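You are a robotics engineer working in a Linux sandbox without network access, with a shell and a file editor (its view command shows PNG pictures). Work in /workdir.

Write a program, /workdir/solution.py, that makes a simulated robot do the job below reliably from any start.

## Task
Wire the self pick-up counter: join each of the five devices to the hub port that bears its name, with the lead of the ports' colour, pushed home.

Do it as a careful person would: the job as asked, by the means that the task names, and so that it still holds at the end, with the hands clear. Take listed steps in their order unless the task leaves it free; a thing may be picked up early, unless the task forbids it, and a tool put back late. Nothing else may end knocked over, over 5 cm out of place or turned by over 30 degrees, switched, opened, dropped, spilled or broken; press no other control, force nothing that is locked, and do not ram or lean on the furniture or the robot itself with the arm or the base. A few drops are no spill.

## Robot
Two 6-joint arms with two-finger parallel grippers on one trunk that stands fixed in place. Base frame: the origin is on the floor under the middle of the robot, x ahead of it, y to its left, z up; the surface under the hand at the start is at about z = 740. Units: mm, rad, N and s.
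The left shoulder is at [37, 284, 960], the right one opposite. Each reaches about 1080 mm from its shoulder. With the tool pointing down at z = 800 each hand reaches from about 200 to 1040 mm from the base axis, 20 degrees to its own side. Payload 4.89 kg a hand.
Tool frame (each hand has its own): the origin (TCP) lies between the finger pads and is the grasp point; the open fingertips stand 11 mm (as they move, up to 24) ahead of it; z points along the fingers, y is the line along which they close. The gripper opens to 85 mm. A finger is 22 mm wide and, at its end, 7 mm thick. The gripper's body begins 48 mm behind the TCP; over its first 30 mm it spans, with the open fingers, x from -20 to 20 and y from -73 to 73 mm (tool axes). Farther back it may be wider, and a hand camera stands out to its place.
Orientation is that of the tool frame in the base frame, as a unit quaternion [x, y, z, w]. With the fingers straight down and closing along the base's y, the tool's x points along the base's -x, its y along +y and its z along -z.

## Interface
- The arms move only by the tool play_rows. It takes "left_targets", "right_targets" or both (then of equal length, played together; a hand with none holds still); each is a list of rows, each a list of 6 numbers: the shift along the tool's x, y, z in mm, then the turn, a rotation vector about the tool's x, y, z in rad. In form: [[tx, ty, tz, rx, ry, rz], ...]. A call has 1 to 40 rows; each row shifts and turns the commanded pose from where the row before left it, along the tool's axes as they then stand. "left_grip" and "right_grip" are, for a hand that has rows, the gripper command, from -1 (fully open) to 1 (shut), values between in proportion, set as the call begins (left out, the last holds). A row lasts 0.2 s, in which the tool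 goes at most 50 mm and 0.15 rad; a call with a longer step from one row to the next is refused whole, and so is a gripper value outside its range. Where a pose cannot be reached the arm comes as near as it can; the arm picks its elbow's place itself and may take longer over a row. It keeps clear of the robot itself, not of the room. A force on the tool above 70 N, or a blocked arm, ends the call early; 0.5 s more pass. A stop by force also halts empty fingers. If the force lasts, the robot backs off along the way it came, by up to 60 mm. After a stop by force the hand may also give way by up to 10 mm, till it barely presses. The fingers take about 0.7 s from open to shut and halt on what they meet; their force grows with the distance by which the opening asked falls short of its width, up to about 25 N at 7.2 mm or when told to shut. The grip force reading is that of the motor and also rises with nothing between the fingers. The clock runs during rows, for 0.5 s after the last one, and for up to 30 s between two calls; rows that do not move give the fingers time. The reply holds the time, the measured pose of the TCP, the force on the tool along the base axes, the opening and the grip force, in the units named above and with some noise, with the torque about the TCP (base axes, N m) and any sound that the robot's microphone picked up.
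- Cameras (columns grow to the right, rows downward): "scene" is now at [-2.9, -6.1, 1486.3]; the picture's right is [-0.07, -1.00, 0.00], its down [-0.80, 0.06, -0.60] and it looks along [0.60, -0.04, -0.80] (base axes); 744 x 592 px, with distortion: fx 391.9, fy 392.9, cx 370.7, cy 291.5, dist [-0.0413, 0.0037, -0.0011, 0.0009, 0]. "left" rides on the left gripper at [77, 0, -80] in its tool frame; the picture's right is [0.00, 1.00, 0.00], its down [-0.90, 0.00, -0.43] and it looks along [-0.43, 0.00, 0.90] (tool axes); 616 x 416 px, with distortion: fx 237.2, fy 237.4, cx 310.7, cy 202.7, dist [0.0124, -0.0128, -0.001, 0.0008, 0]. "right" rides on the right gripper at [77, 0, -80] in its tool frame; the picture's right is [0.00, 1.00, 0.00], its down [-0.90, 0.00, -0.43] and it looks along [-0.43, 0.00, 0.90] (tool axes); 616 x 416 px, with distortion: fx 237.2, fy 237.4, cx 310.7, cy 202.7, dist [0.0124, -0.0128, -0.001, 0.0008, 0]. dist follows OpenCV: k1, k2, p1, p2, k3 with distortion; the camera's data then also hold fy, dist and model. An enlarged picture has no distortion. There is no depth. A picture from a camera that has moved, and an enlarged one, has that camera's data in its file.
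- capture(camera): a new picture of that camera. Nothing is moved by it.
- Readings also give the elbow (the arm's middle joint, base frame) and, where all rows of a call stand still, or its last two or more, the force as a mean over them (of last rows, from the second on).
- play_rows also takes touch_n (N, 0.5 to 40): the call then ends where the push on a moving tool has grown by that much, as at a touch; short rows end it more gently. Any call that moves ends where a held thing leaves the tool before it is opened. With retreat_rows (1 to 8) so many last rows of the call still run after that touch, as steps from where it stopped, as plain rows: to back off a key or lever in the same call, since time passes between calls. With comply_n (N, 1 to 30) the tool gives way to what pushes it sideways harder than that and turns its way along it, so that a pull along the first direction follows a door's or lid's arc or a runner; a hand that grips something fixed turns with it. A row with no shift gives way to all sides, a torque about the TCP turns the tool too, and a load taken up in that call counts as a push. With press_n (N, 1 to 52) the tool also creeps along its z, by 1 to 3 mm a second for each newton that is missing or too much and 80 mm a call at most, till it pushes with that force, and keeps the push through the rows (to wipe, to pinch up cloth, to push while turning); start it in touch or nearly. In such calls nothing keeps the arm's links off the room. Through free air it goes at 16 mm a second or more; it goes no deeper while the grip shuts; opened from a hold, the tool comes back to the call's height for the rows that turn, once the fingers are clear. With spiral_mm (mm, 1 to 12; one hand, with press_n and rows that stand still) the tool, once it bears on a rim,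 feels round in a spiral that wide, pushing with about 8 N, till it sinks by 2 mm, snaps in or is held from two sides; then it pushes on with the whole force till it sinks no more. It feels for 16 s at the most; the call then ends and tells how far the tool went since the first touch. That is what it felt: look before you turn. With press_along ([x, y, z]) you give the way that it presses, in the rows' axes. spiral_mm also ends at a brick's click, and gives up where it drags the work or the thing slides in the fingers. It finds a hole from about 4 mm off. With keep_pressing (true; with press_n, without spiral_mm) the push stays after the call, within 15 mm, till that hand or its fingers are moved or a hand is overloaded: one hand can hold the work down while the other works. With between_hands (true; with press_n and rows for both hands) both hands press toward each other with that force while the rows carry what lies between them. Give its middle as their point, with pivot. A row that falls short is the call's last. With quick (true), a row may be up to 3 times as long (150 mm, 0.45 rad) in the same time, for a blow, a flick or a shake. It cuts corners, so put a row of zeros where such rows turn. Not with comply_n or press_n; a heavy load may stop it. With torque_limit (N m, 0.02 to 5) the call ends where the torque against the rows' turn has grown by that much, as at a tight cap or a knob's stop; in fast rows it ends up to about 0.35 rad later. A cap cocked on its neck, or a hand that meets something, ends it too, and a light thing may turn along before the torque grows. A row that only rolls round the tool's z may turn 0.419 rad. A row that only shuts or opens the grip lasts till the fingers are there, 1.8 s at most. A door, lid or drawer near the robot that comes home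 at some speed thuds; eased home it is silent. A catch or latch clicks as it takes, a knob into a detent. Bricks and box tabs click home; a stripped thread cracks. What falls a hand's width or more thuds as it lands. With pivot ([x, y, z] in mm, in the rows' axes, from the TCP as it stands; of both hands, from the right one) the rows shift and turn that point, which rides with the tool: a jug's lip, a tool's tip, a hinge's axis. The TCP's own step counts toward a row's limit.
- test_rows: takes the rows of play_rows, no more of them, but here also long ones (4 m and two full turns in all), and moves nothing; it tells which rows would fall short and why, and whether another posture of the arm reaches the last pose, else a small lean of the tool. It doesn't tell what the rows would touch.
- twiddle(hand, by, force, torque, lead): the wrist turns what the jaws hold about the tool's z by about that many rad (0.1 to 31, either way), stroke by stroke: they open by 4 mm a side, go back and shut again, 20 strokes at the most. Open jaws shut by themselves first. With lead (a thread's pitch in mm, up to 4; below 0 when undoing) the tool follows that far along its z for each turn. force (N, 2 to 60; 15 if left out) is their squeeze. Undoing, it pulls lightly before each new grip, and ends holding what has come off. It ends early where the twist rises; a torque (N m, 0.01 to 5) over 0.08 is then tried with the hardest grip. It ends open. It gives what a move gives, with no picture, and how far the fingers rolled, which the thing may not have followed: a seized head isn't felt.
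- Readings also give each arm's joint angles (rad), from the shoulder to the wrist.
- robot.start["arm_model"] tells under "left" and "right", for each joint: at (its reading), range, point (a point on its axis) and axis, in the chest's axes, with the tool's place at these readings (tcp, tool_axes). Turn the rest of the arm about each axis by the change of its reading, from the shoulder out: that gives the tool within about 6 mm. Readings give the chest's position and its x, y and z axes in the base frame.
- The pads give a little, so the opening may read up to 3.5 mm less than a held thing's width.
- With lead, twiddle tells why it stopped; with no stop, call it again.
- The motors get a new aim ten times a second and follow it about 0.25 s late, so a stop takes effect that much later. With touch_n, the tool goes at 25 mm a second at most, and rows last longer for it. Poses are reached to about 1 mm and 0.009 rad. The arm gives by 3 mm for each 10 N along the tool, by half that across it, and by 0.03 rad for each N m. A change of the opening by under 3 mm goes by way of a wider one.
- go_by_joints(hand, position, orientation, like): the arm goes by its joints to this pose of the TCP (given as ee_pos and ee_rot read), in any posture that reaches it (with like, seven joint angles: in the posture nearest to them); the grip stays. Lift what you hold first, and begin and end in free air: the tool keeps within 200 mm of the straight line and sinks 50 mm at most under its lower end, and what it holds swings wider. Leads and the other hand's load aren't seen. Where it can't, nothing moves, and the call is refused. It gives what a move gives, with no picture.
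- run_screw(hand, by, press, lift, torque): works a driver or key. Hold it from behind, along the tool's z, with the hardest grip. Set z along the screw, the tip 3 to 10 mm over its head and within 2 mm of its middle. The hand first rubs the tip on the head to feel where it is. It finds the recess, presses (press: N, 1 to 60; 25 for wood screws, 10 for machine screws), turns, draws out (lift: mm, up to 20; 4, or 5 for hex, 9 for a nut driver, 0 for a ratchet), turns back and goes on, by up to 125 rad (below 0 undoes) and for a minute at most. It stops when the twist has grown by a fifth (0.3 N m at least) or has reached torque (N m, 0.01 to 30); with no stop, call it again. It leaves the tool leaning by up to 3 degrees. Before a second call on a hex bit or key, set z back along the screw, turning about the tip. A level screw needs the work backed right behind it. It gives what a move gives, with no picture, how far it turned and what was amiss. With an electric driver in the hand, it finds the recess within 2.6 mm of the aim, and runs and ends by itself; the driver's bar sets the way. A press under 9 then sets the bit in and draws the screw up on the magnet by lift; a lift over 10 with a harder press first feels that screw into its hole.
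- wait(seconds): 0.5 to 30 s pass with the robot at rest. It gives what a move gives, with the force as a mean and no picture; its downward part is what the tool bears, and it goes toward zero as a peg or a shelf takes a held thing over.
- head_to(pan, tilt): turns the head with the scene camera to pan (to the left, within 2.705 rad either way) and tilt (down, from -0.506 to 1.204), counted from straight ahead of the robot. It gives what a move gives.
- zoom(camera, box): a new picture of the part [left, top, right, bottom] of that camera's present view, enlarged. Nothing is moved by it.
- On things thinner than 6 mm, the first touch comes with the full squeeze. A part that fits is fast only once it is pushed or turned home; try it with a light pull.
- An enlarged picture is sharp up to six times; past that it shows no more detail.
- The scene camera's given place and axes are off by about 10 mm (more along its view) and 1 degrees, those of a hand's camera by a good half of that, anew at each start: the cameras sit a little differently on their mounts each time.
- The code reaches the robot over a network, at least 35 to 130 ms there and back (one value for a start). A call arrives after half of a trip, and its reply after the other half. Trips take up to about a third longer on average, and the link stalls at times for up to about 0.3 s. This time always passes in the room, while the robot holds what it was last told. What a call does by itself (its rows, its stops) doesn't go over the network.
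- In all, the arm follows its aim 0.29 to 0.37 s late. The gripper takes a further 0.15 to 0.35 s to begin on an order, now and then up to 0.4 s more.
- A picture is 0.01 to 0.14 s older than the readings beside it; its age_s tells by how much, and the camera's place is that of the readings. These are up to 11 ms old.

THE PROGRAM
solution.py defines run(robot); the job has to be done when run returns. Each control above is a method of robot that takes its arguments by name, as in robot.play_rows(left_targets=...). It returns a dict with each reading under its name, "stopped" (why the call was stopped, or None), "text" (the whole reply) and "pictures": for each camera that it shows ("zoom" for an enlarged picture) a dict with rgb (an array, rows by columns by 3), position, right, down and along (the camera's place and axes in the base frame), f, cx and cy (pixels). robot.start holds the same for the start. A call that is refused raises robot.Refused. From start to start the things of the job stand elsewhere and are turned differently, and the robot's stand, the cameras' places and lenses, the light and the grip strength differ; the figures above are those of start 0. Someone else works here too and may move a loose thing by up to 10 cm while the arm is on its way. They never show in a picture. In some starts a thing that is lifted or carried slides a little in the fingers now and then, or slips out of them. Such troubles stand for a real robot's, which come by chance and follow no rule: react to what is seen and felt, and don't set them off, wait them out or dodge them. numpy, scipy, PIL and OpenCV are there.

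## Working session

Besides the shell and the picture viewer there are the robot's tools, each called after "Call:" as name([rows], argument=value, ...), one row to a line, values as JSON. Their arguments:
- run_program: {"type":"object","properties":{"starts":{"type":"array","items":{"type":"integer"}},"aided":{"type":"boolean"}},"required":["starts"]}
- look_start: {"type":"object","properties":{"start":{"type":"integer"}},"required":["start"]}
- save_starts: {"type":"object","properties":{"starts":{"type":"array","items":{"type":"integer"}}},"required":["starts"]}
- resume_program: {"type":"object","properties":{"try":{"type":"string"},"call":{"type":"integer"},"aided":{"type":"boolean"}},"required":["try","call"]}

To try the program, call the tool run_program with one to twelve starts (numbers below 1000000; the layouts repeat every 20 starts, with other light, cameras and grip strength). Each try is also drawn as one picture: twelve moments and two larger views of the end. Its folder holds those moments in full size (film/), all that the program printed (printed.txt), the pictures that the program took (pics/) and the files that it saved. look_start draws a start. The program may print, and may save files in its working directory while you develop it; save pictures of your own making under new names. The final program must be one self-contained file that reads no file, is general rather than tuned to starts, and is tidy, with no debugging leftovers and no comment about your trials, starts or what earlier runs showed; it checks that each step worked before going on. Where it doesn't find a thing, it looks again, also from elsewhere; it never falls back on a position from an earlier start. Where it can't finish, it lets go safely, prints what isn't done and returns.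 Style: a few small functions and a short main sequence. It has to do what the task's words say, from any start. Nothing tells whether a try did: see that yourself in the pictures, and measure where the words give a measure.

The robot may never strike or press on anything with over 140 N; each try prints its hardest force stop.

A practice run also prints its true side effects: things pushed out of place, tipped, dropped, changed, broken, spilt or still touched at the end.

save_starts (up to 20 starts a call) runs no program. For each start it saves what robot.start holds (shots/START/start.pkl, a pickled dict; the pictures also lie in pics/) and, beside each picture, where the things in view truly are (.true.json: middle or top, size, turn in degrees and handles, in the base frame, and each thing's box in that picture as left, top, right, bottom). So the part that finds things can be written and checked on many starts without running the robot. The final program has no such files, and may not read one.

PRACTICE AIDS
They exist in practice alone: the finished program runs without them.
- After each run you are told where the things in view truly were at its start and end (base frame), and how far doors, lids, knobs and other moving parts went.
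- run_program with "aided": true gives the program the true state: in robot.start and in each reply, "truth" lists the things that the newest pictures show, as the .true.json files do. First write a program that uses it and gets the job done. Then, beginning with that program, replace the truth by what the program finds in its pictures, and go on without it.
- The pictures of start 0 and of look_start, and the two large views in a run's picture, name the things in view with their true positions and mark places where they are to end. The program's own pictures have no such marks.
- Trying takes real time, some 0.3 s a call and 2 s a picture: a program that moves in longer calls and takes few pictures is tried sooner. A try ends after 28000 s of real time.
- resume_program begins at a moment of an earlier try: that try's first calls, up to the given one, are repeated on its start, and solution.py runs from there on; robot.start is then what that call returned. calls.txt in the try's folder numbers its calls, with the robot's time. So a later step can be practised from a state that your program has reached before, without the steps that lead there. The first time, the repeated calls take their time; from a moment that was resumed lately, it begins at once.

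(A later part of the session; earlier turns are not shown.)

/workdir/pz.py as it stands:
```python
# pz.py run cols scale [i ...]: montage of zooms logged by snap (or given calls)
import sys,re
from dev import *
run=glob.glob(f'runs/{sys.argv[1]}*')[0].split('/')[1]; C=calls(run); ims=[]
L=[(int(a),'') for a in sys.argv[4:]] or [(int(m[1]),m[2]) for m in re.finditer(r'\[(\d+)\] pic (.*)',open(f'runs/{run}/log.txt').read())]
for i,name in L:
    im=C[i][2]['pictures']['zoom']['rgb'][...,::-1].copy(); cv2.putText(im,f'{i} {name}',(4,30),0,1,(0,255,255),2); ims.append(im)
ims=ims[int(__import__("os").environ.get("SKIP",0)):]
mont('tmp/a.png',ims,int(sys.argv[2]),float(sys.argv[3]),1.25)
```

```bash
cd /workdir && cat src/d_rack* src/e_plug*
```

```text
# ---------------------------------------------------------------- the rack

class Rack:
    """The row of devices; its origin is the hub's middle port."""

    def __init__(self, pose):
        self.pose = np.array(pose, float)
        self.origin, self.yaw = self.pose[:3], self.pose[3]
        self.inward, self.left = heading(self.yaw), heading(self.yaw + np.pi / 2)
        self.table_z = self.origin[2] - PORT_RISE

    def point(self, out, along, rise):
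        """The point that far out from the front, to the left of the origin, and over the table."""
        return self.origin - out * self.inward + along * self.left + (rise - PORT_RISE) * UP

    def port(self, index):
        return self.point(0, PORTS[index][1], PORT_RISE)

    def locate(self, point):
        """How far out from the front and how far to the left a point lies."""
        return (self.origin - point) @ self.inward, (point - self.origin) @ self.left


def spot_rack(picture):
    """Roughly finds the row of coloured ports in a wide picture, or returns None."""
    step, middle = 2., np.array([600., 0., TABLE_Z + PORT_RISE])
    table = table_colour(picture, middle - [130, 0, 0])
    best = (0, None)
    for yaw in np.radians(np.arange(-15, 15.1, 1.5)):
        points = plane_grid(middle, heading(yaw + np.pi / 2), heading(yaw), 1400, 700, step)
        rgb = picture.sample(points)
        maps = {colour: cv2.blur(likeness(rgb, table, colour), (9, 7)) for colour in TINTS}
        score = np.mean([np.roll(np.minimum(cv2.dilate(maps[colour], np.ones((3, 5))), .25), -round(along / step), 1)
                         for colour, along in PORTS if colour in TINTS], axis=0)
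        score = cv2.blur(score, (3, 3)) / .25
        if score.max() > best[0]:
            best = (score.max(), np.r_[points[np.unravel_index(score.argmax(), score.shape)], yaw])
    return Rack(best[1]) if best[0] > .62 else None


def port_by_colour(picture, rack, index):
    """The pixel at the middle of a port's plate, looked for widely by its colour."""
    points = plane_grid(rack.port(index), rack.left, UP, 76, 70, 1.)
    if PORTS[index][0] not in TINTS or picture.shows(points).mean() < .8:
        return None
    table = table_colour(picture, rack.point(100, PORTS[index][1], 0))
    match = np.minimum(likeness(picture.sample(points), table, PORTS[index][0]), .35) / .35
    inner, outer = cv2.blur(match, (23, 19)), cv2.blur(match, (33, 29))
    score = cv2.GaussianBlur(2 * inner - outer, (0, 0), 1.5)
    return picture.project(points[np.unravel_index(score.argmax(), score.shape)]) if score.max() > .35 else None


def port_by_edges(picture, rack, index):
    """The pixel at the middle of a port's plate, measured closely by its four edges."""
    step, (width, height) = .2, PORT_PLATE
    points = plane_grid(rack.port(index), rack.left, UP, width + 9, height + 9, step)
    if not picture.shows(points).all():
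        return None
    patch = cv2.GaussianBlur(picture.sample(points), (0, 0), 1.5)
    offsets = []
    for image, size, other in ((patch, width, height), (patch.transpose(1, 0, 2), height, width)):
        row, band = len(image) // 2, int((other / 2 - 5) / step)
        slope = np.linalg.norm(np.gradient(image[row - band:row + band + 1].mean(axis=0), axis=0), axis=1)
        places = (np.arange(len(slope)) - len(slope) // 2) * step
        shifts = np.arange(-3, 3.01, .05)
        low, high = (np.interp(shifts + sign * size / 2, places, slope) for sign in (-1, 1))
        fit = np.sqrt(low * high)
        if fit.max() < 1.2 or abs(shifts[fit.argmax()]) > 2.8:
            return None
        weight = np.maximum(fit - .7 * fit.max(), 0) * (np.abs(shifts - shifts[fit.argmax()]) < 1)
        offsets.append(shifts @ weight / weight.sum())
    return picture.project(rack.port(index) + offsets[0] * rack.left + offsets[1] * UP)


def adjust(arms, views, rack, finder, tolerance):
    """Fits the rack's pose and both cameras' mounts to the ports seen; also returns the misfits."""
    seen = [(arm, picture, index, finder(picture, rack, index))
            for arm, picture in views for index in range(len(PORTS))]
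    seen = [sight for sight in seen if sight[3] is not None]

    def apply(values):
        for number, arm in enumerate(arms):
            arm.mount = values[4 + 6 * number:10 + 6 * number]
        for arm, picture in views:
            picture.set_mount(arm.mount)
        return Rack(values[:4])

    def misfits(values):
        trial = apply(values)
        priors = [(arm.mount - arm.given_mount) / [30, 30, 30, .04, .04, .04] for arm in arms]
        priors.append([(trial.table_z - TABLE_Z) / 4])
        return np.concatenate([(picture.project(trial.port(index)) - pixel) / tolerance
                               for _, picture, index, pixel in seen] + priors)

    fit = least_squares(misfits, np.concatenate([rack.pose] + [arm.mount for arm in arms]),
                        loss='soft_l1' if tolerance > 1 else 'cauchy', x_scale='jac')
    errors = np.hypot(*fit.fun[:2 * len(seen)].reshape(-1, 2).T) * tolerance
    return apply(fit.x), [(arm, index, error) for (arm, _, index, _), error in zip(seen, errors)]


def measure_rack(arms, rack):
    """Looks at the ports from several sides with each hand, which also calibrates the hands' cameras."""
    views = []
    for arm in arms:
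        for along, azimuth, elevation, roll in ((250, .0, .75, .0), (140, .45, .6, -.25), (20, -.4, .65, .3),
                                                (0, .3, .5, .35), (100, -.1, .85, -.4)):
            target = rack.point(0, arm.side * along - 25, PORT_RISE - 12)
            arm.move(arm.viewpoint(target, rack.yaw + arm.side * azimuth, elevation, 215, arm.side * roll), rest=3)
            views.append((arm, arm.look((126, 10, 496, 260))))
        park(arm)
    for finder, tolerance in ((port_by_colour, 3), (port_by_colour, 3), (port_by_edges, 1), (port_by_edges, .5)):
        rack, misfits = adjust(arms, views, rack, finder, tolerance)
    good = min(sum(error < 1.5 for seer, _, error in misfits if seer is arm) for arm in arms)
    return rack if good >= 10 else None


def park(arm):
    place = np.array([420., arm.side * 640, 1060])
    if np.linalg.norm(arm.place - place) > 20:
        arm.travel(place, 0)


def find_rack(robot, arms):
    """Finds the rack with the head's camera, looking again from other angles if need be, and measures it."""
    for arm in arms:
        park(arm)
    for angles in (None, (0., .85), (.25, 1.), (-.25, 1.)):
        if angles:
            robot.head_to(pan=angles[0], tilt=angles[1])
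        data = robot.zoom(camera='scene', box=[110, 90, 634, 507])['pictures']['zoom']
        base = np.zeros(3), np.eye(3)
        rack = spot_rack(Picture(data, base, given_mount(data, *base)))
        rack = rack and measure_rack(arms, rack)
        if rack:
            return rack
    return None


# ---------------------------------------------------------------- loose plugs

class Plug:
    """A plug's pose: its block's middle, then yaw, pitch and roll. Its x axis points to the tip."""

    def __init__(self, colour, pose, doubt=0., cover=0.):
        self.colour, self.shape, self.pose = colour, PLUGS[colour], np.array(pose, float)
        self.place, self.yaw = self.pose[:3], self.pose[3]
        self.axes = Rotation.from_euler('ZYX', self.pose[3:]).as_matrix()
        self.doubt, self.cover = doubt, cover

    def parts(self):
        return [self.place + part @ self.axes.T for part in plug_parts(self.colour)]


@lru_cache(maxsize=None)
def plug_parts(colour):
    """The corners of the convex parts that show a lead's colour: block, boot, cable stub, and a white one's tip."""
    width, height, tip = PLUGS[colour]
    signs = np.array(list(product((-1, 1), repeat=3)))
    ring = np.array([[0, np.cos(angle), np.sin(angle)] for angle in np.arange(8) * np.pi / 4])
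    block = np.concatenate([signs * (np.array([BLOCK, width, height]) / 2 - ROUNDING * (1 - way / np.linalg.norm(way)))
                            for way in (signs[1:] + 1) / 2])
    boot = np.r_[3.8 * ring - [BLOCK / 2 - 2, 0, 0], 2.9 * ring - [BLOCK / 2 + BOOT, 0, 0]]
    stub = np.r_[2.2 * ring - [BLOCK / 2 + BOOT - 2, 0, 0], 2.2 * ring - [BLOCK / 2 + BOOT + 5, 0, 0]]
    blade = signs * [tip / 2 + 1, 4, 1.5] + [BLOCK / 2 + tip / 2 - 1, 0, 0]
    return [block, boot, stub] + [blade] * (colour == 'white')


def outside(corners, pixels):
    """How far pixels lie outside the convex hull of corners; below zero within it."""
    hull = corners[cv2.convexHull(corners.astype(np.float32), returnPoints=False)[:, 0]]
    normals = (np.roll(hull, -1, axis=0) - hull)[:, ::-1] * [1, -1]
    normals /= np.linalg.norm(normals, axis=1, keepdims=True) + 1e-9
    return (pixels @ normals.T - (hull * normals).sum(axis=1)).max(axis=-1)


@lru_cache(maxsize=None)
def plug_templates(colour, step):
    """For each of YAWS, weights for the inside of a plug seen from above, its block alone, and the ring around it."""
    masks = []
    for yaw in YAWS:
        grid = plane_grid(np.zeros(3), heading(0), heading(np.pi / 2), 63, 63, step).reshape(-1, 3) @ turn(UP, yaw)
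        distances = [outside(part[:, :2], grid[:, :2]) for part in plug_parts(colour)]
        nearest = np.min(distances, axis=0)
        masks.append([nearest < -.5, distances[0] < -1, (nearest > 2) & (nearest < 7) & (grid[:, 0] > -26)])
    return (masks / np.sum(masks, axis=2, keepdims=True)).astype(np.float32).transpose(1, 2, 0)


def seated_plug(rack, index):
    return Plug(PORTS[index][0], np.r_[rack.point(BLOCK / 2, PORTS[index][1], PORT_RISE), rack.yaw, 0, 0])


def spot_plugs(picture, rack, middle, size, colours, seated):
    """Roughly finds the loose plugs in a square around middle, the surest first."""
    step, reach = 1.5, 21
    points = plane_grid(np.r_[middle[:2], rack.table_z + 7], heading(0), heading(np.pi / 2), size, size, step)
    out, along = rack.locate(points)
    shown = picture.shows(points) & (out > 0)
    near = shown & (out < 70)
    for index in seated:
        corners = picture.project(np.concatenate(seated_plug(rack, index).parts()))
        shown[near] &= outside(corners, picture.project(points[near])) > 2
    allowed = shown & (out > 14) & (out < MAT[0]) & (along > MAT[1]) & (along < MAT[2])
    maps = lead_maps(picture.sample(points), table_colour(picture, middle, .6 * size))
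    plugs = []
    for colour in colours:
        own, other = (match * shown for match in own_and_other(maps, colour))
        cells = allowed & (cv2.blur(own, (9, 9)) > .25) & (cv2.blur(np.maximum(own, other), (7, 7)) > .6)
        own, other = (sliding_window_view(np.pad(match, reach), (2 * reach + 1,) * 2)[cells]
                      .reshape(-1, (2 * reach + 1) ** 2) for match in (own, np.minimum(other, 1 - own)))
        inner, block, ring = plug_templates(colour, step)
        scores, covers, places = (2 * own + other) @ inner - 1.5 * own @ ring - 1, other @ block, points[cells]
        while scores.size and scores.max() > .3:
            cell, yaw = np.unravel_index(scores.argmax(), scores.shape)
            plugs.append(Plug(colour, np.r_[places[cell], YAWS[yaw], 0, 0], 1 - scores.max(), covers[cell, yaw]))
            scores[np.linalg.norm(places - places[cell], axis=1) < 22] = 0
    return sorted(plugs, key=lambda plug: plug.doubt)


def fit_plug(pictures, rack, rough):
    """Fits a plug's outline to pictures from two places; its doubt is the share of the outline that stays empty."""
    colour, (width, height, _) = rough.colour, rough.shape

    def patches(step):
        for picture in pictures:
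            points = plane_grid(rough.place, heading(rough.yaw), heading(rough.yaw + np.pi / 2), 64, 40, step)
            scale = picture.f / np.linalg.norm(rough.place - picture.place)
            rgb = picture.sample(points, cv2.GaussianBlur(picture.rgb, (0, 0), .4 * step * scale))
            own, other = own_and_other(lead_maps(rgb, table_colour(picture, rough.place, 120)), colour)
            yield picture, picture.project(points), own, 1 - cv2.dilate(other, np.ones((3, 3))), scale

    def misfits(pose, views, softness):
        parts, rows = Plug(colour, pose).parts(), []
        if colour == 'white':  # its lower sides take on the table's tint
            parts[0][:, 2] = np.maximum(parts[0][:, 2], parts[0][:, 2].max() - WHITE_TOP)
        for picture, pixels, own, weight, scale in views:
            distance = np.min([outside(picture.project(part), pixels) for part in parts], axis=0)
            rows.append(((expit(-distance / scale / softness) - own) * weight).ravel())
        return np.concatenate(rows + [[(pose[2] - rack.table_z - height / 2) / 6, 3 * pose[4], np.sin(pose[5])]])

    def refine(pose, views, softness):
        return least_squares(misfits, pose, args=(views, softness), x_scale=[1, 1, 1, .05, .05, .1],
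                             ftol=1e-3, max_nfev=25)

    coarse = list(patches(1.2))
    fits = [refine(rough.pose + [0, 0, 0, flip, 0, roll], coarse, .45) for flip in (0, np.pi) for roll in (.1, 1.4)]
    fit = refine(min(fits, key=lambda fit: fit.cost).x, list(patches(.5)), .25)
    return Plug(colour, fit.x, np.sum(np.maximum(fit.fun[:-3], 0) ** 2) * .5 ** 2 / (len(pictures) * BLOCK * width))


def lag(picture, plug, front, span, table_behind):
    """How far a plug lies behind its pose, within span, by its outline from its boot to front; and how much of its
    block another lead hides. Deep shadows count neither way."""
    step, ahead, side = .4, plug.axes[:, 0], heading(plug.yaw + np.pi / 2)
    middle, width, length = plug.place + (front - 28) / 2 * ahead, plug.shape.width + 2, front + 28
    pixels = picture.project(plane_grid(middle, side, -ahead, width, length, step))
    distances = [outside(picture.project(part), pixels) for part in plug.parts()]
    searched = plane_grid(middle - np.mean(span) * ahead, side, -ahead, width + 8, length + np.ptp(span), step)
    rgb, table = picture.sample(searched), table_colour(picture, plug.place - table_behind * ahead, 2 * table_behind)
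    own, other = own_and_other(lead_maps(rgb, table), plug.colour)
    unsure = np.maximum(other, np.clip(3.5 - 5 * rgb.max(axis=-1) / table.max(), 0, 1))
    outline, block = np.float32(np.min(distances, axis=0) < 0), np.float32(distances[0] < distances[0].min() / 3)
    misfit = cv2.matchTemplate(np.maximum(own, unsure / 2), outline, cv2.TM_SQDIFF)
    best = np.unravel_index(misfit.argmin(), misfit.shape)
    return span[0] + step * best[0], cv2.matchTemplate(other, block / block.sum(), cv2.TM_CCORR)[best]


def spot_crossings(picture, rack, middle):
    """Pairs (upper, lower) of leads that cross: the upper one fills a gap between two pieces of the lower one."""
    points = plane_grid(middle + 4 * UP, rack.left, rack.inward, 480, 270, 1.)
    maps = lead_maps(picture.sample(points), table_colour(picture, middle))
    lines = [cv2.line(np.zeros((41, 41), np.uint8), (0, 20 - rise), (40, 20 + rise), 1) for rise in range(-20, 21, 2)]

    def bridged(mask):
        return np.any([cv2.morphologyEx(np.uint8(mask), cv2.MORPH_CLOSE, line) for line in lines], axis=0)

    pairs = set()
    for lower, match in maps.items():
        mask = cv2.morphologyEx(np.uint8(match > .5), cv2.MORPH_OPEN, np.ones((2, 2)))
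        _, labels, boxes, _ = cv2.connectedComponentsWithStats(mask)
        pieces = [labels == label for label in np.flatnonzero((boxes[:, 2] > 32) & (boxes[:, 4] > 150))[1:]]
        if len(pieces) > 1:
            gaps = bridged(np.any(pieces, axis=0)) & ~np.any([bridged(piece) for piece in pieces], axis=0)
            pairs |= {(upper, lower) for upper in maps if upper != lower and (maps[upper][gaps] > .5).sum() > 18}
    return pairs
```

```bash
cd /workdir && cat src/f_hand*
```

```text
# ---------------------------------------------------------------- planning

def gripper_outline(opening):
    """Points on the gripper in the tool frame, from its half sizes at heights over the fingertips."""
    finger = opening / 2
    heights = [0, 6, 7, 38, 45, 60, 95, 130]
    widths = [finger + 7, finger + 7, finger + 14, finger + 14, 40 + finger / 2, 52, 67, 67]
    depths = [11, 11, 11, 11, 14, 20, 20, 20]
    return np.array([[x * np.interp(t, heights, depths), y * np.interp(t, heights, widths), FINGER_REACH - t]
                     for t in np.r_[heights, np.arange(3, 130, 4)] for x in (-1, 0, 1) for y in np.linspace(-1, 1, 9)])


def is_clear(rack, seated, place, axes, opening):
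    """Whether the gripper can come down to a pose without touching the devices, their plugs or the things beside."""
    points = place + gripper_outline(opening) @ axes.T
    (out, along), rise = rack.locate(points), points[:, 2] - rack.table_z
    hits = (out < 2) & (along > RACK_SPAN[0]) & (along < RACK_SPAN[1]) & (rise < RACK_HEIGHT)
    hits |= (along < MAT[1]) & (rise < RACK_HEIGHT)
    for index in seated:
        hits |= (out < BLOCK + BOOT + 3) & (np.abs(along - PORTS[index][1]) < 11) & (rise < PORT_RISE + 9)
    return not hits.any()


def pose_on_table(rack, point, axes, opening, least=1.8):
    """The pose with the fingertips at point, drawn back along the fingers as far as the table demands."""
    place = point - FINGER_REACH * axes[:, 2]
    lowest = (place + gripper_outline(opening) @ axes.T)[:, 2].min()
    return place - max(0, rack.table_z + least - lowest) / -axes[2, 2] * axes[:, 2], axes


def plan_grasp(rack, seated, plug, tilt):
    """A grasp with the camera behind the plug, if need be leaning a little sideways off an obstacle."""
    opening = plug.shape.width + 10
    for lean, back in product((0, .09, -.09, .17, -.17), (3, 7)):
        axes = pointing_down(plug.yaw, tilt - plug.pose[4]) @ turn([1, 0, 0], lean)
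        tips = plug.place - back * plug.axes[:, 0] + (plug.shape.height / 2 - 2) * axes[:, 2]
        pose = pose_on_table(rack, tips, axes, opening, 1 if lean else 1.8)
        if is_clear(rack, seated, *pose, opening):
            return pose
    return None


def plan_rake(arm, rack, seated, plug, tries):
    """The poses by which this arm's shut fingers reach behind a plug and draw it towards the table's middle."""
    way = 1 if rack.locate(plug.place)[0] < 130 else -1
    yaw = rack.yaw + np.copysign(np.pi / 2, np.sin(plug.yaw - rack.yaw))
    axes = turn(rack.left, -.6 * way) @ pointing_down(yaw)
    backs = np.roll([30, 45, 15, 0] if way > 0 else [8, 30, 0], -tries)
    for stroke, back, gap in product((85, 55, 35), backs, (26, 20, 14)):
        out, along = rack.locate(plug.place - back * heading(plug.yaw))
        place, _ = pose_on_table(rack, rack.point(max(out - way * gap, 7), along, 0), axes, 0)
        end = place - way * stroke * rack.inward
        stops = [(point, axes) for point in (place + 110 * UP, place, end, end + 110 * UP)]
        if all(is_clear(rack, seated, point, axes, 0) for point in np.linspace(place, end, 9)) and arm.reaches(*stops):
            return stops
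    return None


def read_clutter(picture, plug):
    """What lies at each mm along a plug, from 63 mm behind its middle to 57 mm ahead: whether another lead crosses
    there, and how much cable and how much of a thicker thing lie beside it."""
    width, _, tip = plug.shape
    along = heading(plug.yaw)
    points = plane_grid(plug.place + 3 * UP - 3 * along, along, heading(plug.yaw + np.pi / 2), 120, width + 32, 1.)
    maps = lead_maps(picture.sample(points), table_colour(picture, plug.place, 120))
    maps['white'][16:-16, 76:int(80 + tip)] = 0  # the plug's own metal tip
    anything, sides = np.max(list(maps.values()), axis=0), np.r_[:14, -14:0]

    def crosses(match):
        goes_on = np.convolve(match[sides[5:-5]].mean(axis=0), np.ones(15), 'same') > 1
        return goes_on & (match[19:-19].mean(axis=0) > .35)

    across = np.any([crosses(match) for colour, match in maps.items() if colour != plug.colour], axis=0)
    across[:49] &= maps[plug.colour][14:-14, :49].sum(axis=0) < 2.5  # but not under the plug's own cable
    thick = cv2.morphologyEx(anything, cv2.MORPH_OPEN, np.ones((8, 8)))
    return across, anything[sides[5:-5]].mean(axis=0), thick[sides].mean(axis=0)


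def plan_landing(rack, seated, plug, grasp, picture, tries):
    """How far along the plug the fingers come down to miss what lies across it, how far they stay up so as not
    to catch a cable beside it, and how far they then draw it back so that its tip lifts nothing."""
    (place, axes), (width, _, tip) = grasp, plug.shape
    across, beside, thick = read_clutter(picture, plug)
    clutter = np.convolve(across + beside + 5 * thick, np.ones(27), 'same')
    shifts = [shift for shift in range(-44, 45, 2)
              if is_clear(rack, seated, place + shift * heading(plug.yaw), axes, width + 10)]
    second = any(PORTS[index][0] == plug.colour for index in seated)

    def cost(shift):
        trapped = 3 * across[47:60 + shift].sum() * (shift > 0) + 6 * second * across[27:min(71 + shift, 60)].sum()
        return clutter[60 + shift] + trapped + abs(shift) / 12 + tries ** 2 * np.sin(shift / 9 + 2 * tries)

    landing = min(shifts, key=cost)
    covered = np.flatnonzero(across[:int(80 + tip)] & (np.arange(80 + tip) >= min(47, 60 + landing)))
    withdrawal = min(85 + tip - covered[0], 4 - min(shifts)) if covered.size else 0
    clearance = (place + FINGER_REACH * axes[:, 2])[2] - rack.table_z
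    crowded = landing or beside[47:74].max() > .08
    return landing, max(0, 5.3 - clearance) if crowded else 0, withdrawal


def plan_lay(rack, colour, start, hang, lane=HANG_LANES[0]):
    """The poses that take a lead's first plug from start to its device. The lead is drawn out from under the others
    and, with hang, lifted and laid down afresh. The plug turns low over the table, so that the cable doesn't twist."""
    way, along = outward(colour), PORTS[device_port(colour)][1]
    far = DRAW_LEFT if way > 0 else DRAW_RIGHT
    stops = [(lane, far, height, 1) for height in ((150, 230, 150) if colour == 'green' else (150,))]
    if hang:
        stops = [(lane, rack.locate(start)[1], 150, 0), *stops]
        stops += [(lane, far - way * back, height, 1)
                  for back, height in ((340, 535), (340, 480), (225, 375), (85, 205), (0, 140))]
    stops += [(100, .9 * far + .1 * along, 130, .3), (60, .55 * far + .45 * along, 100, 0), (50, along, 80, 0)]
    return [(rack.point(*place), pointing_down(rack.yaw + way * turned * np.pi / 2)) for *place, turned in stops]


def plan_fold(rack, plug, index):
    """The poses that take a lead's second plug to its port. The arc is the higher, the more slack it makes,
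    so that the cable folds instead of pushing."""
    other_end = rack.port(mate(index))
    slack = np.linalg.norm(plug.place - other_end) - np.linalg.norm(rack.port(index) - other_end)
    height = np.clip(85 + .55 * slack, 125, 220)
    along = (rack.locate(plug.place)[1] + PORTS[index][1]) / 2
    half_turned = pointing_down(rack.yaw + np.angle(np.exp(1j * (plug.yaw - rack.yaw))) / 2)
    return [(rack.point(100, along, height), half_turned),
            (rack.point(50, PORTS[index][1], .45 * height + 60), pointing_down(rack.yaw))]


def plan_carry(rack, seated, plug):
    """The port for a plug, the side of the hand that suits best, and the poses on the way there."""
    index, side = device_port(plug.colour), outward(plug.colour)
    if index not in seated and mate(index) not in seated:
        points_inward = side * heading(plug.yaw) @ rack.left < -.3
        return index, side, plan_lay(rack, plug.colour, plug.place, hang=points_inward)
    index = mate(index) if index in seated else index
    return index, plug.place[1] + rack.port(index)[1], plan_fold(rack, plug, index)


def reachable_grasp(arm, rack, seated, plug):
    """The most upright grasp by which this arm can take a plug all the way to its port, or None."""
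    index, _, stops = plan_carry(rack, seated, plug)
    grasps = filter(None, (plan_grasp(rack, seated, plug, tilt) for tilt in TILTS))
    return next(((place, axes) for place, axes in grasps
                 if arm.reaches((place + 95 * UP, axes), place - 8 * rack.inward, place + 55 * UP, *stops,
                                rack.point(17, PORTS[index][1], 55))), None)


# ---------------------------------------------------------------- handling a plug

def inspect(arm, rack, seated, rough):
    """Looks at a plug from its side and from above; returns its pose and the picture from above, or None."""
    axes = pointing_down(rough.yaw)
    over = rough.place + axes @ [-70, 0, -143]
    beside = 100 * np.copysign(1, axes[:, 1] @ (rack.point(150, 0, 0) - rough.place)) * axes[:, 1]
    pictures = []
    for place in (over + beside, over):
        arm.move((place, axes), rest=2, opening=85)
        pictures.append(arm.look_at(rough.place))
    found = spot_plugs(pictures[1], rack, rough.place, 130, [rough.colour], seated)
    plug = found and fit_plug(pictures, rack, found[0])
    return (plug, pictures[1]) if plug and plug.doubt < .16 else (None, None)


def rise(arm, rack):
    """Goes straight up until the fingers are clear of the devices."""
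    arm.move(np.r_[arm.aim[:2], max(arm.aim[2], rack.table_z + 125)], step=20)


def rake(arm, rack, stops):
    """Sets the shut fingers on the table, a little farther on if they meet a cable, and draws them along."""
    over, (start, _), (end, _), _ = stops
    if arm.move(over, opening=0) and arm.move(start + 25 * UP, step=20):
        if not arm.move(start, step=5, touch_n=5):
            start = start + .14 * (end - start)
            arm.move(arm.aim + 6 * UP, start + 12 * UP, step=6)
            arm.move(start, step=5, touch_n=5)
        arm.move(arm.aim + end - start + UP, step=5, touch_n=15)
    rise(arm, rack)


def close_in(arm, plug, grasp, landing):
    """Brings the open fingers down around a plug, pushing aside what lies across it; tells whether they got there."""
    (place, axes), along = grasp, heading(plug.yaw)
    start = place + landing * along
    arm.move((start + 95 * UP, axes), opening=plug.shape.width + 10)
    arm.move((start + 22 * UP, axes), step=20)
    if np.linalg.norm(arm.place - start - 22 * UP) > 8:
        return False
    arm.move(start, step=5, touch_n=10)
    if arm.place[2] > start[2] + 4:
        return False
    if landing:
        arm.move(place - 5 * np.sign(landing) * along, place, step=4, touch_n=12)
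    return True


def pick(arm, plug, grasp, landing, shallow, withdrawal):
    """Takes a plug and lifts it a little. Returns its place and direction in the tool frame, or None if the fingers
    hold anything other than just the plug."""
    (width, height, _), along = plug.shape, heading(plug.yaw)
    if not close_in(arm, plug, (grasp[0] + shallow * UP, grasp[1]), landing):
        return None
    arm.grip(0)
    offset, direction = hold_of(arm, plug)
    drawn_back = arm.aim - withdrawal * along
    arm.move(arm.aim + 3 * UP, drawn_back + 3 * UP, drawn_back + 14 * UP, step=6)
    if height - 1.5 < arm.read('opening') < width + .95:
        if lies_on_side(arm, plug):
            return offset, direction
        held = Plug(plug.colour, np.r_[arm.place + arm.axes @ offset, plug.pose[3:5], 0])
        slid, hidden = lag(arm.look_at(held.place - 20 * along), held, 22, (-22, 16), 45)
        if abs(slid) < 8 and hidden < .2:
            return offset - slid * direction * (slid < -3), direction
    arm.move(arm.aim - 12 * UP, step=7)
    return None


def hold_of(arm, plug):
    """A plug's place and direction in the tool frame, once the fingers have centred it."""
    return (plug.place - arm.place) @ arm.axes * [1, 0, 1], plug.axes[:, 0] @ arm.axes


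def lies_on_side(arm, plug):
    width, height, _ = plug.shape
    return width > height and arm.read('opening') < (width + height) / 2


def put_down(arm, rack, point, axes):
    """Lowers the held plug onto the table."""
    place, axes = pose_on_table(rack, point + 5 * UP, axes, arm.read('opening') + 10, 3)
    arm.move(arm.aim + 30 * UP, (place + 70 * UP, axes), step=25)
    arm.move(place + 15 * UP, step=20)
    arm.move(place, step=5, touch_n=4)


def lay_flat(arm, rack, tries):
    """Rolls a plug that is held by its top and bottom, and puts it down pointing at the rack."""
    for roll, shift in product((1.05 * (-1) ** tries, -1.05 * (-1) ** tries), (0, 90, -90)):
        point = rack.point(125, np.clip(rack.locate(arm.place)[1] + shift, -250, 250), 0)
        axes = pointing_down(rack.yaw) @ turn([1, 0, 0], roll)
        above = point + 130 * UP, pointing_down(rack.yaw)
        if arm.reaches(arm.aim + 50 * UP, above, (point + 90 * UP, axes), point + 30 * UP):
            arm.move(arm.aim + 50 * UP, above, step=20)
            return put_down(arm, rack, point, axes)
    return put_down(arm, rack, arm.place * [1, 1, 0] + rack.table_z * UP, arm.aim_axes)


def push_home(arm, rack, home):
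    """Pushes the held plug along its port to the tool's place home and on; tells whether it snapped in."""
    still_pressing = arm.move(home + 10 * rack.inward, step=1.2, touch_n=22)
    snapped = arm.heard('snap')
    if still_pressing:
        arm.move(arm.aim + min(0, arm.read('force') @ rack.inward + 3) / 3.3 * rack.inward, step=2)
    return snapped


def plug_in(arm, rack, plug, hold, index):
    """Brings the held plug down in front of its port and pushes it in, feeling for the hole if need be."""
    offset, direction = hold
    axes = pointing_down(rack.yaw, np.arctan2(direction[2], -direction[0]))
    home = seated_plug(rack, index).place - axes @ offset
    before = home - (plug.shape.tip + 5) * rack.inward
    if not (arm.move((before - 12 * rack.inward, axes), step=14) and arm.move(before, step=4, rest=1)):
        return False
    snapped = push_home(arm, rack, home)
    if not snapped and arm.read('opening') > 5:
        arm.move(arm.aim - 2 * rack.inward, step=2)
        arm.move(rest=3, press_n=24, press_along=(rack.inward @ axes).tolist(), spiral_mm=6)
        snapped = arm.heard('snap')
    if not snapped:
        arm.move(arm.aim - 30 * rack.inward, step=4)
    return snapped


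def take_seated(arm, rack, index):
    """Grips a plug in its port; returns its place and direction in the tool frame, or None."""
    plug = seated_plug(rack, index)
    width, height, _ = plug.shape
    place = plug.place - 3 * rack.inward + (FINGER_REACH + 2 - height / 2) * UP
    arm.move((place + 95 * UP, pointing_down(rack.yaw)), opening=width + 10)
    arm.move(place + 22 * UP, step=20)
    if arm.move(place, step=5, touch_n=6):
        arm.grip(0)
        arm.move(rest=2)
        if abs(arm.read('opening') - width) < 1.2:
            return hold_of(arm, plug)
    return None


def let_go(arm, rack, plug):
    arm.grip(max(arm.read('opening') + 4, plug.shape.width + 9))
    rise(arm, rack)
```

```bash
cd /workdir && cat src/g_main* src/z_dev* tmp/x1.py; python pz.py 050 4 .5 && echo OK
```

```text
# ---------------------------------------------------------------- looking over the table

def shows_plugged(picture, rack, index):
    colour, along = PORTS[index]
    width, height, _ = PLUGS[colour]
    points = plane_grid(rack.point(18, along, PORT_RISE + height / 2), rack.left, rack.inward, width - 6, 12, 1.)
    if not picture.shows(points).all():
        return False
    return lead_maps(picture.sample(points), table_colour(picture, rack.point(130, along, 0)))[colour].mean() > .5


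def overlook(arms, rack, out, shift):
    """A picture of each half of the table, with the point under the hand that took it; the left one first."""
    views = {}
    for arm in sorted(arms, key=lambda arm: arm.side * arm.place[1]):
        middle = rack.point(out, arm.side * 205 - 20 + shift, 0)
        arm.travel(middle + 310 * UP, rack.yaw)
        views[arm.name] = arm.look((118, 0, 503, 260)), middle
    return [views[name] for name in HANDS]


def survey(arms, rack, seated, shift):
    """Returns the ports that still hold their plugs, the loose plugs, and the leads that lie under another."""
    views = overlook(arms, rack, 145, shift)
    seated = {index for index in seated if any(shows_plugged(picture, rack, index) for picture, _ in views)}
    colours = {colour for index, (colour, _) in enumerate(PORTS) if index not in seated}
    seen = [plug for picture, middle in views for plug in spot_plugs(picture, rack, middle, 600, colours, seated)]
    plugs = []
    for plug in sorted(seen, key=lambda plug: plug.doubt):
        if all(other.colour != plug.colour or np.linalg.norm(other.place - plug.place) > 22 for other in plugs):
            plugs.append(plug)
    crossings = {pair for picture, middle in views for pair in spot_crossings(picture, rack, middle)}
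    return seated, plugs, {lower for upper, lower in crossings if upper in colours and upper not in LEFT_LEADS}


def standing_out(arms, rack, seated):
    """The ports whose plugs, seen from straight above, are in but not home."""
    (left, _), (right, _) = overlook(arms, rack, -45, 0)
    return {index for index in seated
            if lag(left if PORTS[index][1] > -20 else right, seated_plug(rack, index), 0, (-4, 12), 90)[0] > 1.9}


# ---------------------------------------------------------------- the job

def choose_plug(rack, plugs, covered, tries):
    """Yellow, then red, then the leads to the right from the rack outward, but an upper one before a lower one and
    one at the table's edge before its neighbour. A lead's outer plug goes first, unless it is hard to take."""
    def cost(plug):
        lane = np.mean([rack.locate(other.place)[0] for other in plugs if other.colour == plug.colour])
        order = 2 + min(lane, 220 - lane / 10) / 100 + 2 * (plug.colour in covered)
        order = LEFT_LEADS.index(plug.colour) if plug.colour in LEFT_LEADS else order
        ahead = outward(plug.colour) * rack.locate(plug.place)[1]
        trouble = .3 * plug.cover + .1 * tries(plug) + 30 * max(0, plug.doubt - .4)
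        return order + .25 * (ahead < 0) - .0006 * max(ahead, 0) + trouble

    return min((plug for plug in plugs if tries(plug) < MOST_TRIES), key=cost, default=None)


def arm_for(arms, side, plan):
    """The first arm, beginning on that side, for which plan finds a way, and that way. The other arm is parked."""
    for arm, other in (arms, arms[::-1])[::1 if side > 0 else -1]:
        park(other)
        way = plan(arm)
        if way:
            return arm, way
    return None, None


def bring_in(arms, rack, seated, plug, tries):
    """Rakes a plug that can't be taken where it lies towards the middle of the table."""
    arm, stops = arm_for(arms, plug.place[1], lambda arm: plan_rake(arm, rack, seated, plug, tries))
    if arm:
        rake(arm, rack, stops)


def deliver(arm, rack, plug, hold, index, stops):
    """Carries the held plug through stops and plugs it in, or else puts it down; returns the ports it filled."""
    if arm.move(*stops, step=20) and plug_in(arm, rack, plug, hold, index):
        return {index}
    if arm.read('opening') > 5:
        along = np.clip(rack.locate(arm.place)[1], -380, 300)
        put_down(arm, rack, rack.point(105, along, 0), pointing_down(rack.yaw))
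    return set()


def wire(arms, rack, seated, rough, tries):
    """Tries to put one loose plug into its port, or else to make it easier to take; returns the ports now filled."""
    _, side, _ = plan_carry(rack, seated, rough)
    arm, _ = arm_for(arms, side, lambda arm: reachable_grasp(arm, rack, seated, rough))
    plug, picture = inspect(arm, rack, seated, rough) if arm else (rough, None)
    grasp = arm and plug and reachable_grasp(arm, rack, seated, plug)
    if grasp:
        hold = pick(arm, plug, grasp, *plan_landing(rack, seated, plug, grasp, picture, tries))
        if hold and lies_on_side(arm, plug):
            lay_flat(arm, rack, tries)
        elif hold:
            index, _, stops = plan_carry(rack, seated, plug)
            seated = seated | deliver(arm, rack, plug, hold, index, [arm.aim + 40 * UP, *stops])
        let_go(arm, rack, plug)
    elif plug:
        bring_in(arms, rack, seated, plug, tries)
    return seated


def lay_afresh(arms, rack, seated, index, lane):
    """Brings back the free end of a lead: pulls its other plug, lays the lead down anew and plugs that in again."""
    plug = seated_plug(rack, index)
    stops = plan_lay(rack, plug.colour, plug.place, True, lane)
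    over = plug.place + 20 * UP, pointing_down(rack.yaw)
    arm, _ = arm_for(arms, outward(plug.colour), lambda arm: arm.reaches(over, *stops))
    if arm:
        hold = take_seated(arm, rack, index)
        if hold and arm.move(arm.aim - 30 * rack.inward, step=3):
            seated = seated | deliver(arm, rack, plug, hold, device_port(plug.colour), stops)
        let_go(arm, rack, plug)
    return seated


def press_again(arms, rack, index):
    """Pushes a plug that stands in its port home."""
    plug = seated_plug(rack, index)
    arm, _ = arm_for(arms, plug.place[1], lambda arm: arm.reaches((plug.place + 20 * UP, pointing_down(rack.yaw))))
    if arm:
        if take_seated(arm, rack, index):
            push_home(arm, rack, arm.aim)
        let_go(arm, rack, plug)


def wire_all(arms, rack, seated):
    """Takes one plug after another, looking over the table each time, and finishes a lead before it begins the next;
    returns the ports that hold their plugs."""
    failed, hung, stalled = [], [], 0

    def tries(plug):
        alone = any(PORTS[index][0] == plug.colour for index in seated)
        return sum(other.colour == plug.colour and (alone or np.linalg.norm(other.place - plug.place) < 70)
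                   for other in failed)

    for _ in range(MOST_ROUNDS):
        seated, plugs, covered = survey(arms, rack, seated, (0, 45, -45)[stalled % 3])
        half_done = next((index for index in seated
                          if mate(index) not in seated and hung.count(index) < len(HANG_LANES)), None)
        wanted = [plug for plug in plugs if half_done is None or plug.colour == PORTS[half_done][0]]
        plug = choose_plug(rack, wanted, covered, tries)
        if half_done is not None and stalled > (2 if plug else 0):
            seated = lay_afresh(arms, rack, seated, half_done, HANG_LANES[hung.count(half_done)])
            hung, failed, stalled = hung + [half_done], [], 0
        elif plug:
            before, seated = seated, wire(arms, rack, seated, plug, tries(plug))
            failed = [other for other in failed + [plug] if seated == before or other.colour != plug.colour]
            stalled = stalled + 1 if seated == before else 0
        elif len(seated) == len(PORTS) or stalled > 2:
            break
        else:
            stalled += 1
    return seated


def report(home):
    missing = [f'{colour} at the {"hub" if index in HUB else "device"}'
               for index, (colour, _) in enumerate(PORTS) if index not in home]
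    print('Not plugged home: ' + ', '.join(missing) if missing else 'All five leads are plugged in.')


def run(robot):
    arms = [Arm(robot, name) for name in HANDS]
    rack = find_rack(robot, arms)
    if rack is None:
        print('Not done: the ports were not found, and no lead is plugged in.')
        return
    seated, loose = set(), set()
    for _ in range(MOST_CHECKS):
        for index in loose:
            press_again(arms, rack, index)
        seated = wire_all(arms, rack, seated)
        loose = standing_out(arms, rack, seated)
        if len(seated - loose) == len(PORTS):
            break
    for arm in arms:
        park(arm)
    report(seated - loose)


import pickle as _pickle
_LOG = []
def log(*args):
    line = ' '.join(str(a) for a in args)
    with open('log.txt', 'a') as f: f.write('[%d] %s\n' % (len(_LOG), line))
def heard(reply):
    return [l for l in reply['text'].split('\n') if l.startswith('heard')]
class Spy:
    def __init__(self, robot):
        self._r = robot; self.start = robot.start; self.Refused = robot.Refused; self.last = robot.start
        np.set_printoptions(suppress=True, linewidth=200)
    def __getattr__(self, name):
        fn = getattr(self._r, name)
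        def call(**kw):
            r = fn(**kw); self.last = r
            _LOG.append(name)
            with open('calls.pkl', 'ab') as f: _pickle.dump((name, kw, {k: v for k, v in r.items()}), f)
            if 'spiral_mm' in kw: log('  spiral', heard(r))
            elif heard(r) and heard(r) != ['heard: snap']: log('      ', name, heard(r))
            if r.get('stopped') and 'as was asked' not in r['stopped']: log('       STOP', r['stopped'])
            if name == 'play_rows' and 'out of reach' in r['text']: log('       SHORT', r['text'][r['text'].index('out of reach') + 45:].split('\n')[0])
            return r
        return call
def _wrap(name, before=None, after=None):
    fn = globals()[name]
    def call(*a, **k):
        if before: before(*a)
        r = fn(*a, **k)
        if after: after(r, *a)
        return r
    globals()[name] = call
_run, _S = run, {}
def run(robot): _run(Spy(robot))
def _rack(r, robot, arms):
    if r: _pickle.dump((r.pose, [a.mount for a in arms]), open('calib.pkl', 'wb'))
_wrap('find_rack', after=_rack)
_wrap('adjust', after=lambda r, arms, views, rack, finder, tol: tol < 1 and log('rack', r[0].pose.round(3), 'good', min(sum(e < 1.5 for s, _, e in r[1] if s is a) for a in arms), len(r[1]), np.percentile([m[2] for m in r[1]] or [0], [50, 90, 100]).round(2)))
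_wrap('survey', after=lambda r, arms, rack, *a: log('SURVEY', sorted(r[0]), 'under:' + ''.join(c[0] for c in r[2]), ' '.join('%s(%d,%d,%d d%.2f%s)' % (p.colour[0], *rack.locate(p.place), np.degrees(p.yaw), p.doubt, ' c%.2f' % p.cover if p.cover > .03 else '') for p in r[1])))
_wrap('wire', before=lambda arms, rack, seated, rough, tries: log('PLUG', rough.colour, np.round(rack.locate(rough.place)), 'tries', tries, (plan_carry(rack, seated, rough)[0], 'D' * (len(plan_carry(rack, seated, rough)[2]) > 7))))
_wrap('lay_afresh', before=lambda arms, rack, seated, index, lane: log('PLUG', 'hang', index))
_wrap('press_again', before=lambda arms, rack, index: log('PLUG', 'press', index))
_wrap('inspect', after=lambda r, arm, rack, *a: log('  fit %s %s z%.1f ypr %s doubt %.3f' % (arm.name, np.round(rack.locate(r[0].place), 1), r[0].place[2] - rack.table_z, np.degrees(r[0].pose[3:]).round(), r[0].doubt) if r[0] else '  fit: nothing seen'))
_wrap('plan_landing', after=lambda r, *a: log('  down', r[0], round(r[1], 1), 'W%d' % r[2] if r[2] else '') or (r[0] and log('  ploughed')))
_wrap('close_in', after=lambda r, *a: r or log('  blocked'))
_wrap('pick', after=lambda r, arm, *a: log('  grip', arm.read('opening')) or r or log('  rejected'))
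_wrap('lag', after=lambda r, pic, plug, front, *a: log('  slid %.1f' % r[0], 'HIDDEN %.2f' % r[1] if r[1] > .1 else '') if front else _S.setdefault('gaps', []).append(round(float(r[0]), 1)))
_wrap('standing_out', after=lambda *a: log('GAPS', _S.pop('gaps', [])))
_wrap('push_home', after=lambda r, arm, rack, home: log('  push', (arm.place - home).round(1), 'SNAP' if r else ''))
_wrap('take_seated', after=lambda r, arm, *a: log('  took', arm.read('opening')))
_wrap('rake', after=lambda *a: log('  raked'))
_wrap('lay_flat', before=lambda *a: log('  ONSIDE'))
def look_plug(arms, rack, seated, colour='yellow'):
    seated, plugs, covered = survey(arms, rack, seated, 0)
    rough = next(p for p in plugs if p.colour == colour and rack.locate(p.place)[0] > 45)
    park(arms[1])
    return inspect(arms[0], rack, seated, rough)
def flip(arm, rack, seated, plug, picture, way, lean, overlap):
    grasp = plan_grasp(rack, seated, plug, 0)
    close_in(arm, plug, (grasp[0] + 3 * UP, grasp[1]), 0)
    arm.grip(0); thick = arm.read('opening'); log('first', thick)
    tall = 28 - thick
    arm.grip(thick + 5)
    arm.move(np.r_[arm.aim[:2], rack.table_z + tall - overlap + FINGER_REACH], step=4, rest=1)
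    arm.grip(0); log('second', arm.read('opening'), (arm.place[2] - rack.table_z - FINGER_REACH).round(1))
    point = np.r_[arm.place[:2], rack.table_z]
    axes = arm.aim_axes @ turn([1, 0, 0], way * lean)
    place, _ = pose_on_table(rack, point, axes, thick + 4, 0)
    arm.move(arm.aim + 25 * UP, (place + 25 * UP, axes), step=10)
    arm.move(place - 6 * UP, step=3, touch_n=3); log('down', (arm.place - place).round(1), arm.read('force'))
    arm.move(arm.aim + 1.5 * UP, rest=1)
    snap(arm, point, 'down')
    arm.grip(thick + 3.2); log('open', arm.read('opening'), arm.read('force'))
    snap(arm, point, 'open')
    back = -axes[:, 2] * [1, 1, 0] / np.linalg.norm(axes[:2, 2])
    arm.move(arm.aim + 30 * back, step=3)
    rise(arm, rack)
def trial(robot, arms, rack):
    arm = arms[0]; seated = survey(arms, rack, set(range(10)), 0)[0]
    plug, picture = look_plug(arms, rack, seated); log('pic', 'start')
    for way, lean, overlap in ((1, .95, 5), (-1, .95, 5), (1, 1.05, 5), (-1, 1.05, 5), (1, 1., 4)):
        flip(arm, rack, seated, plug, picture, way, lean, overlap)
        plug, picture = inspect(arm, rack, seated, plug); log('pic', way)
OK
```

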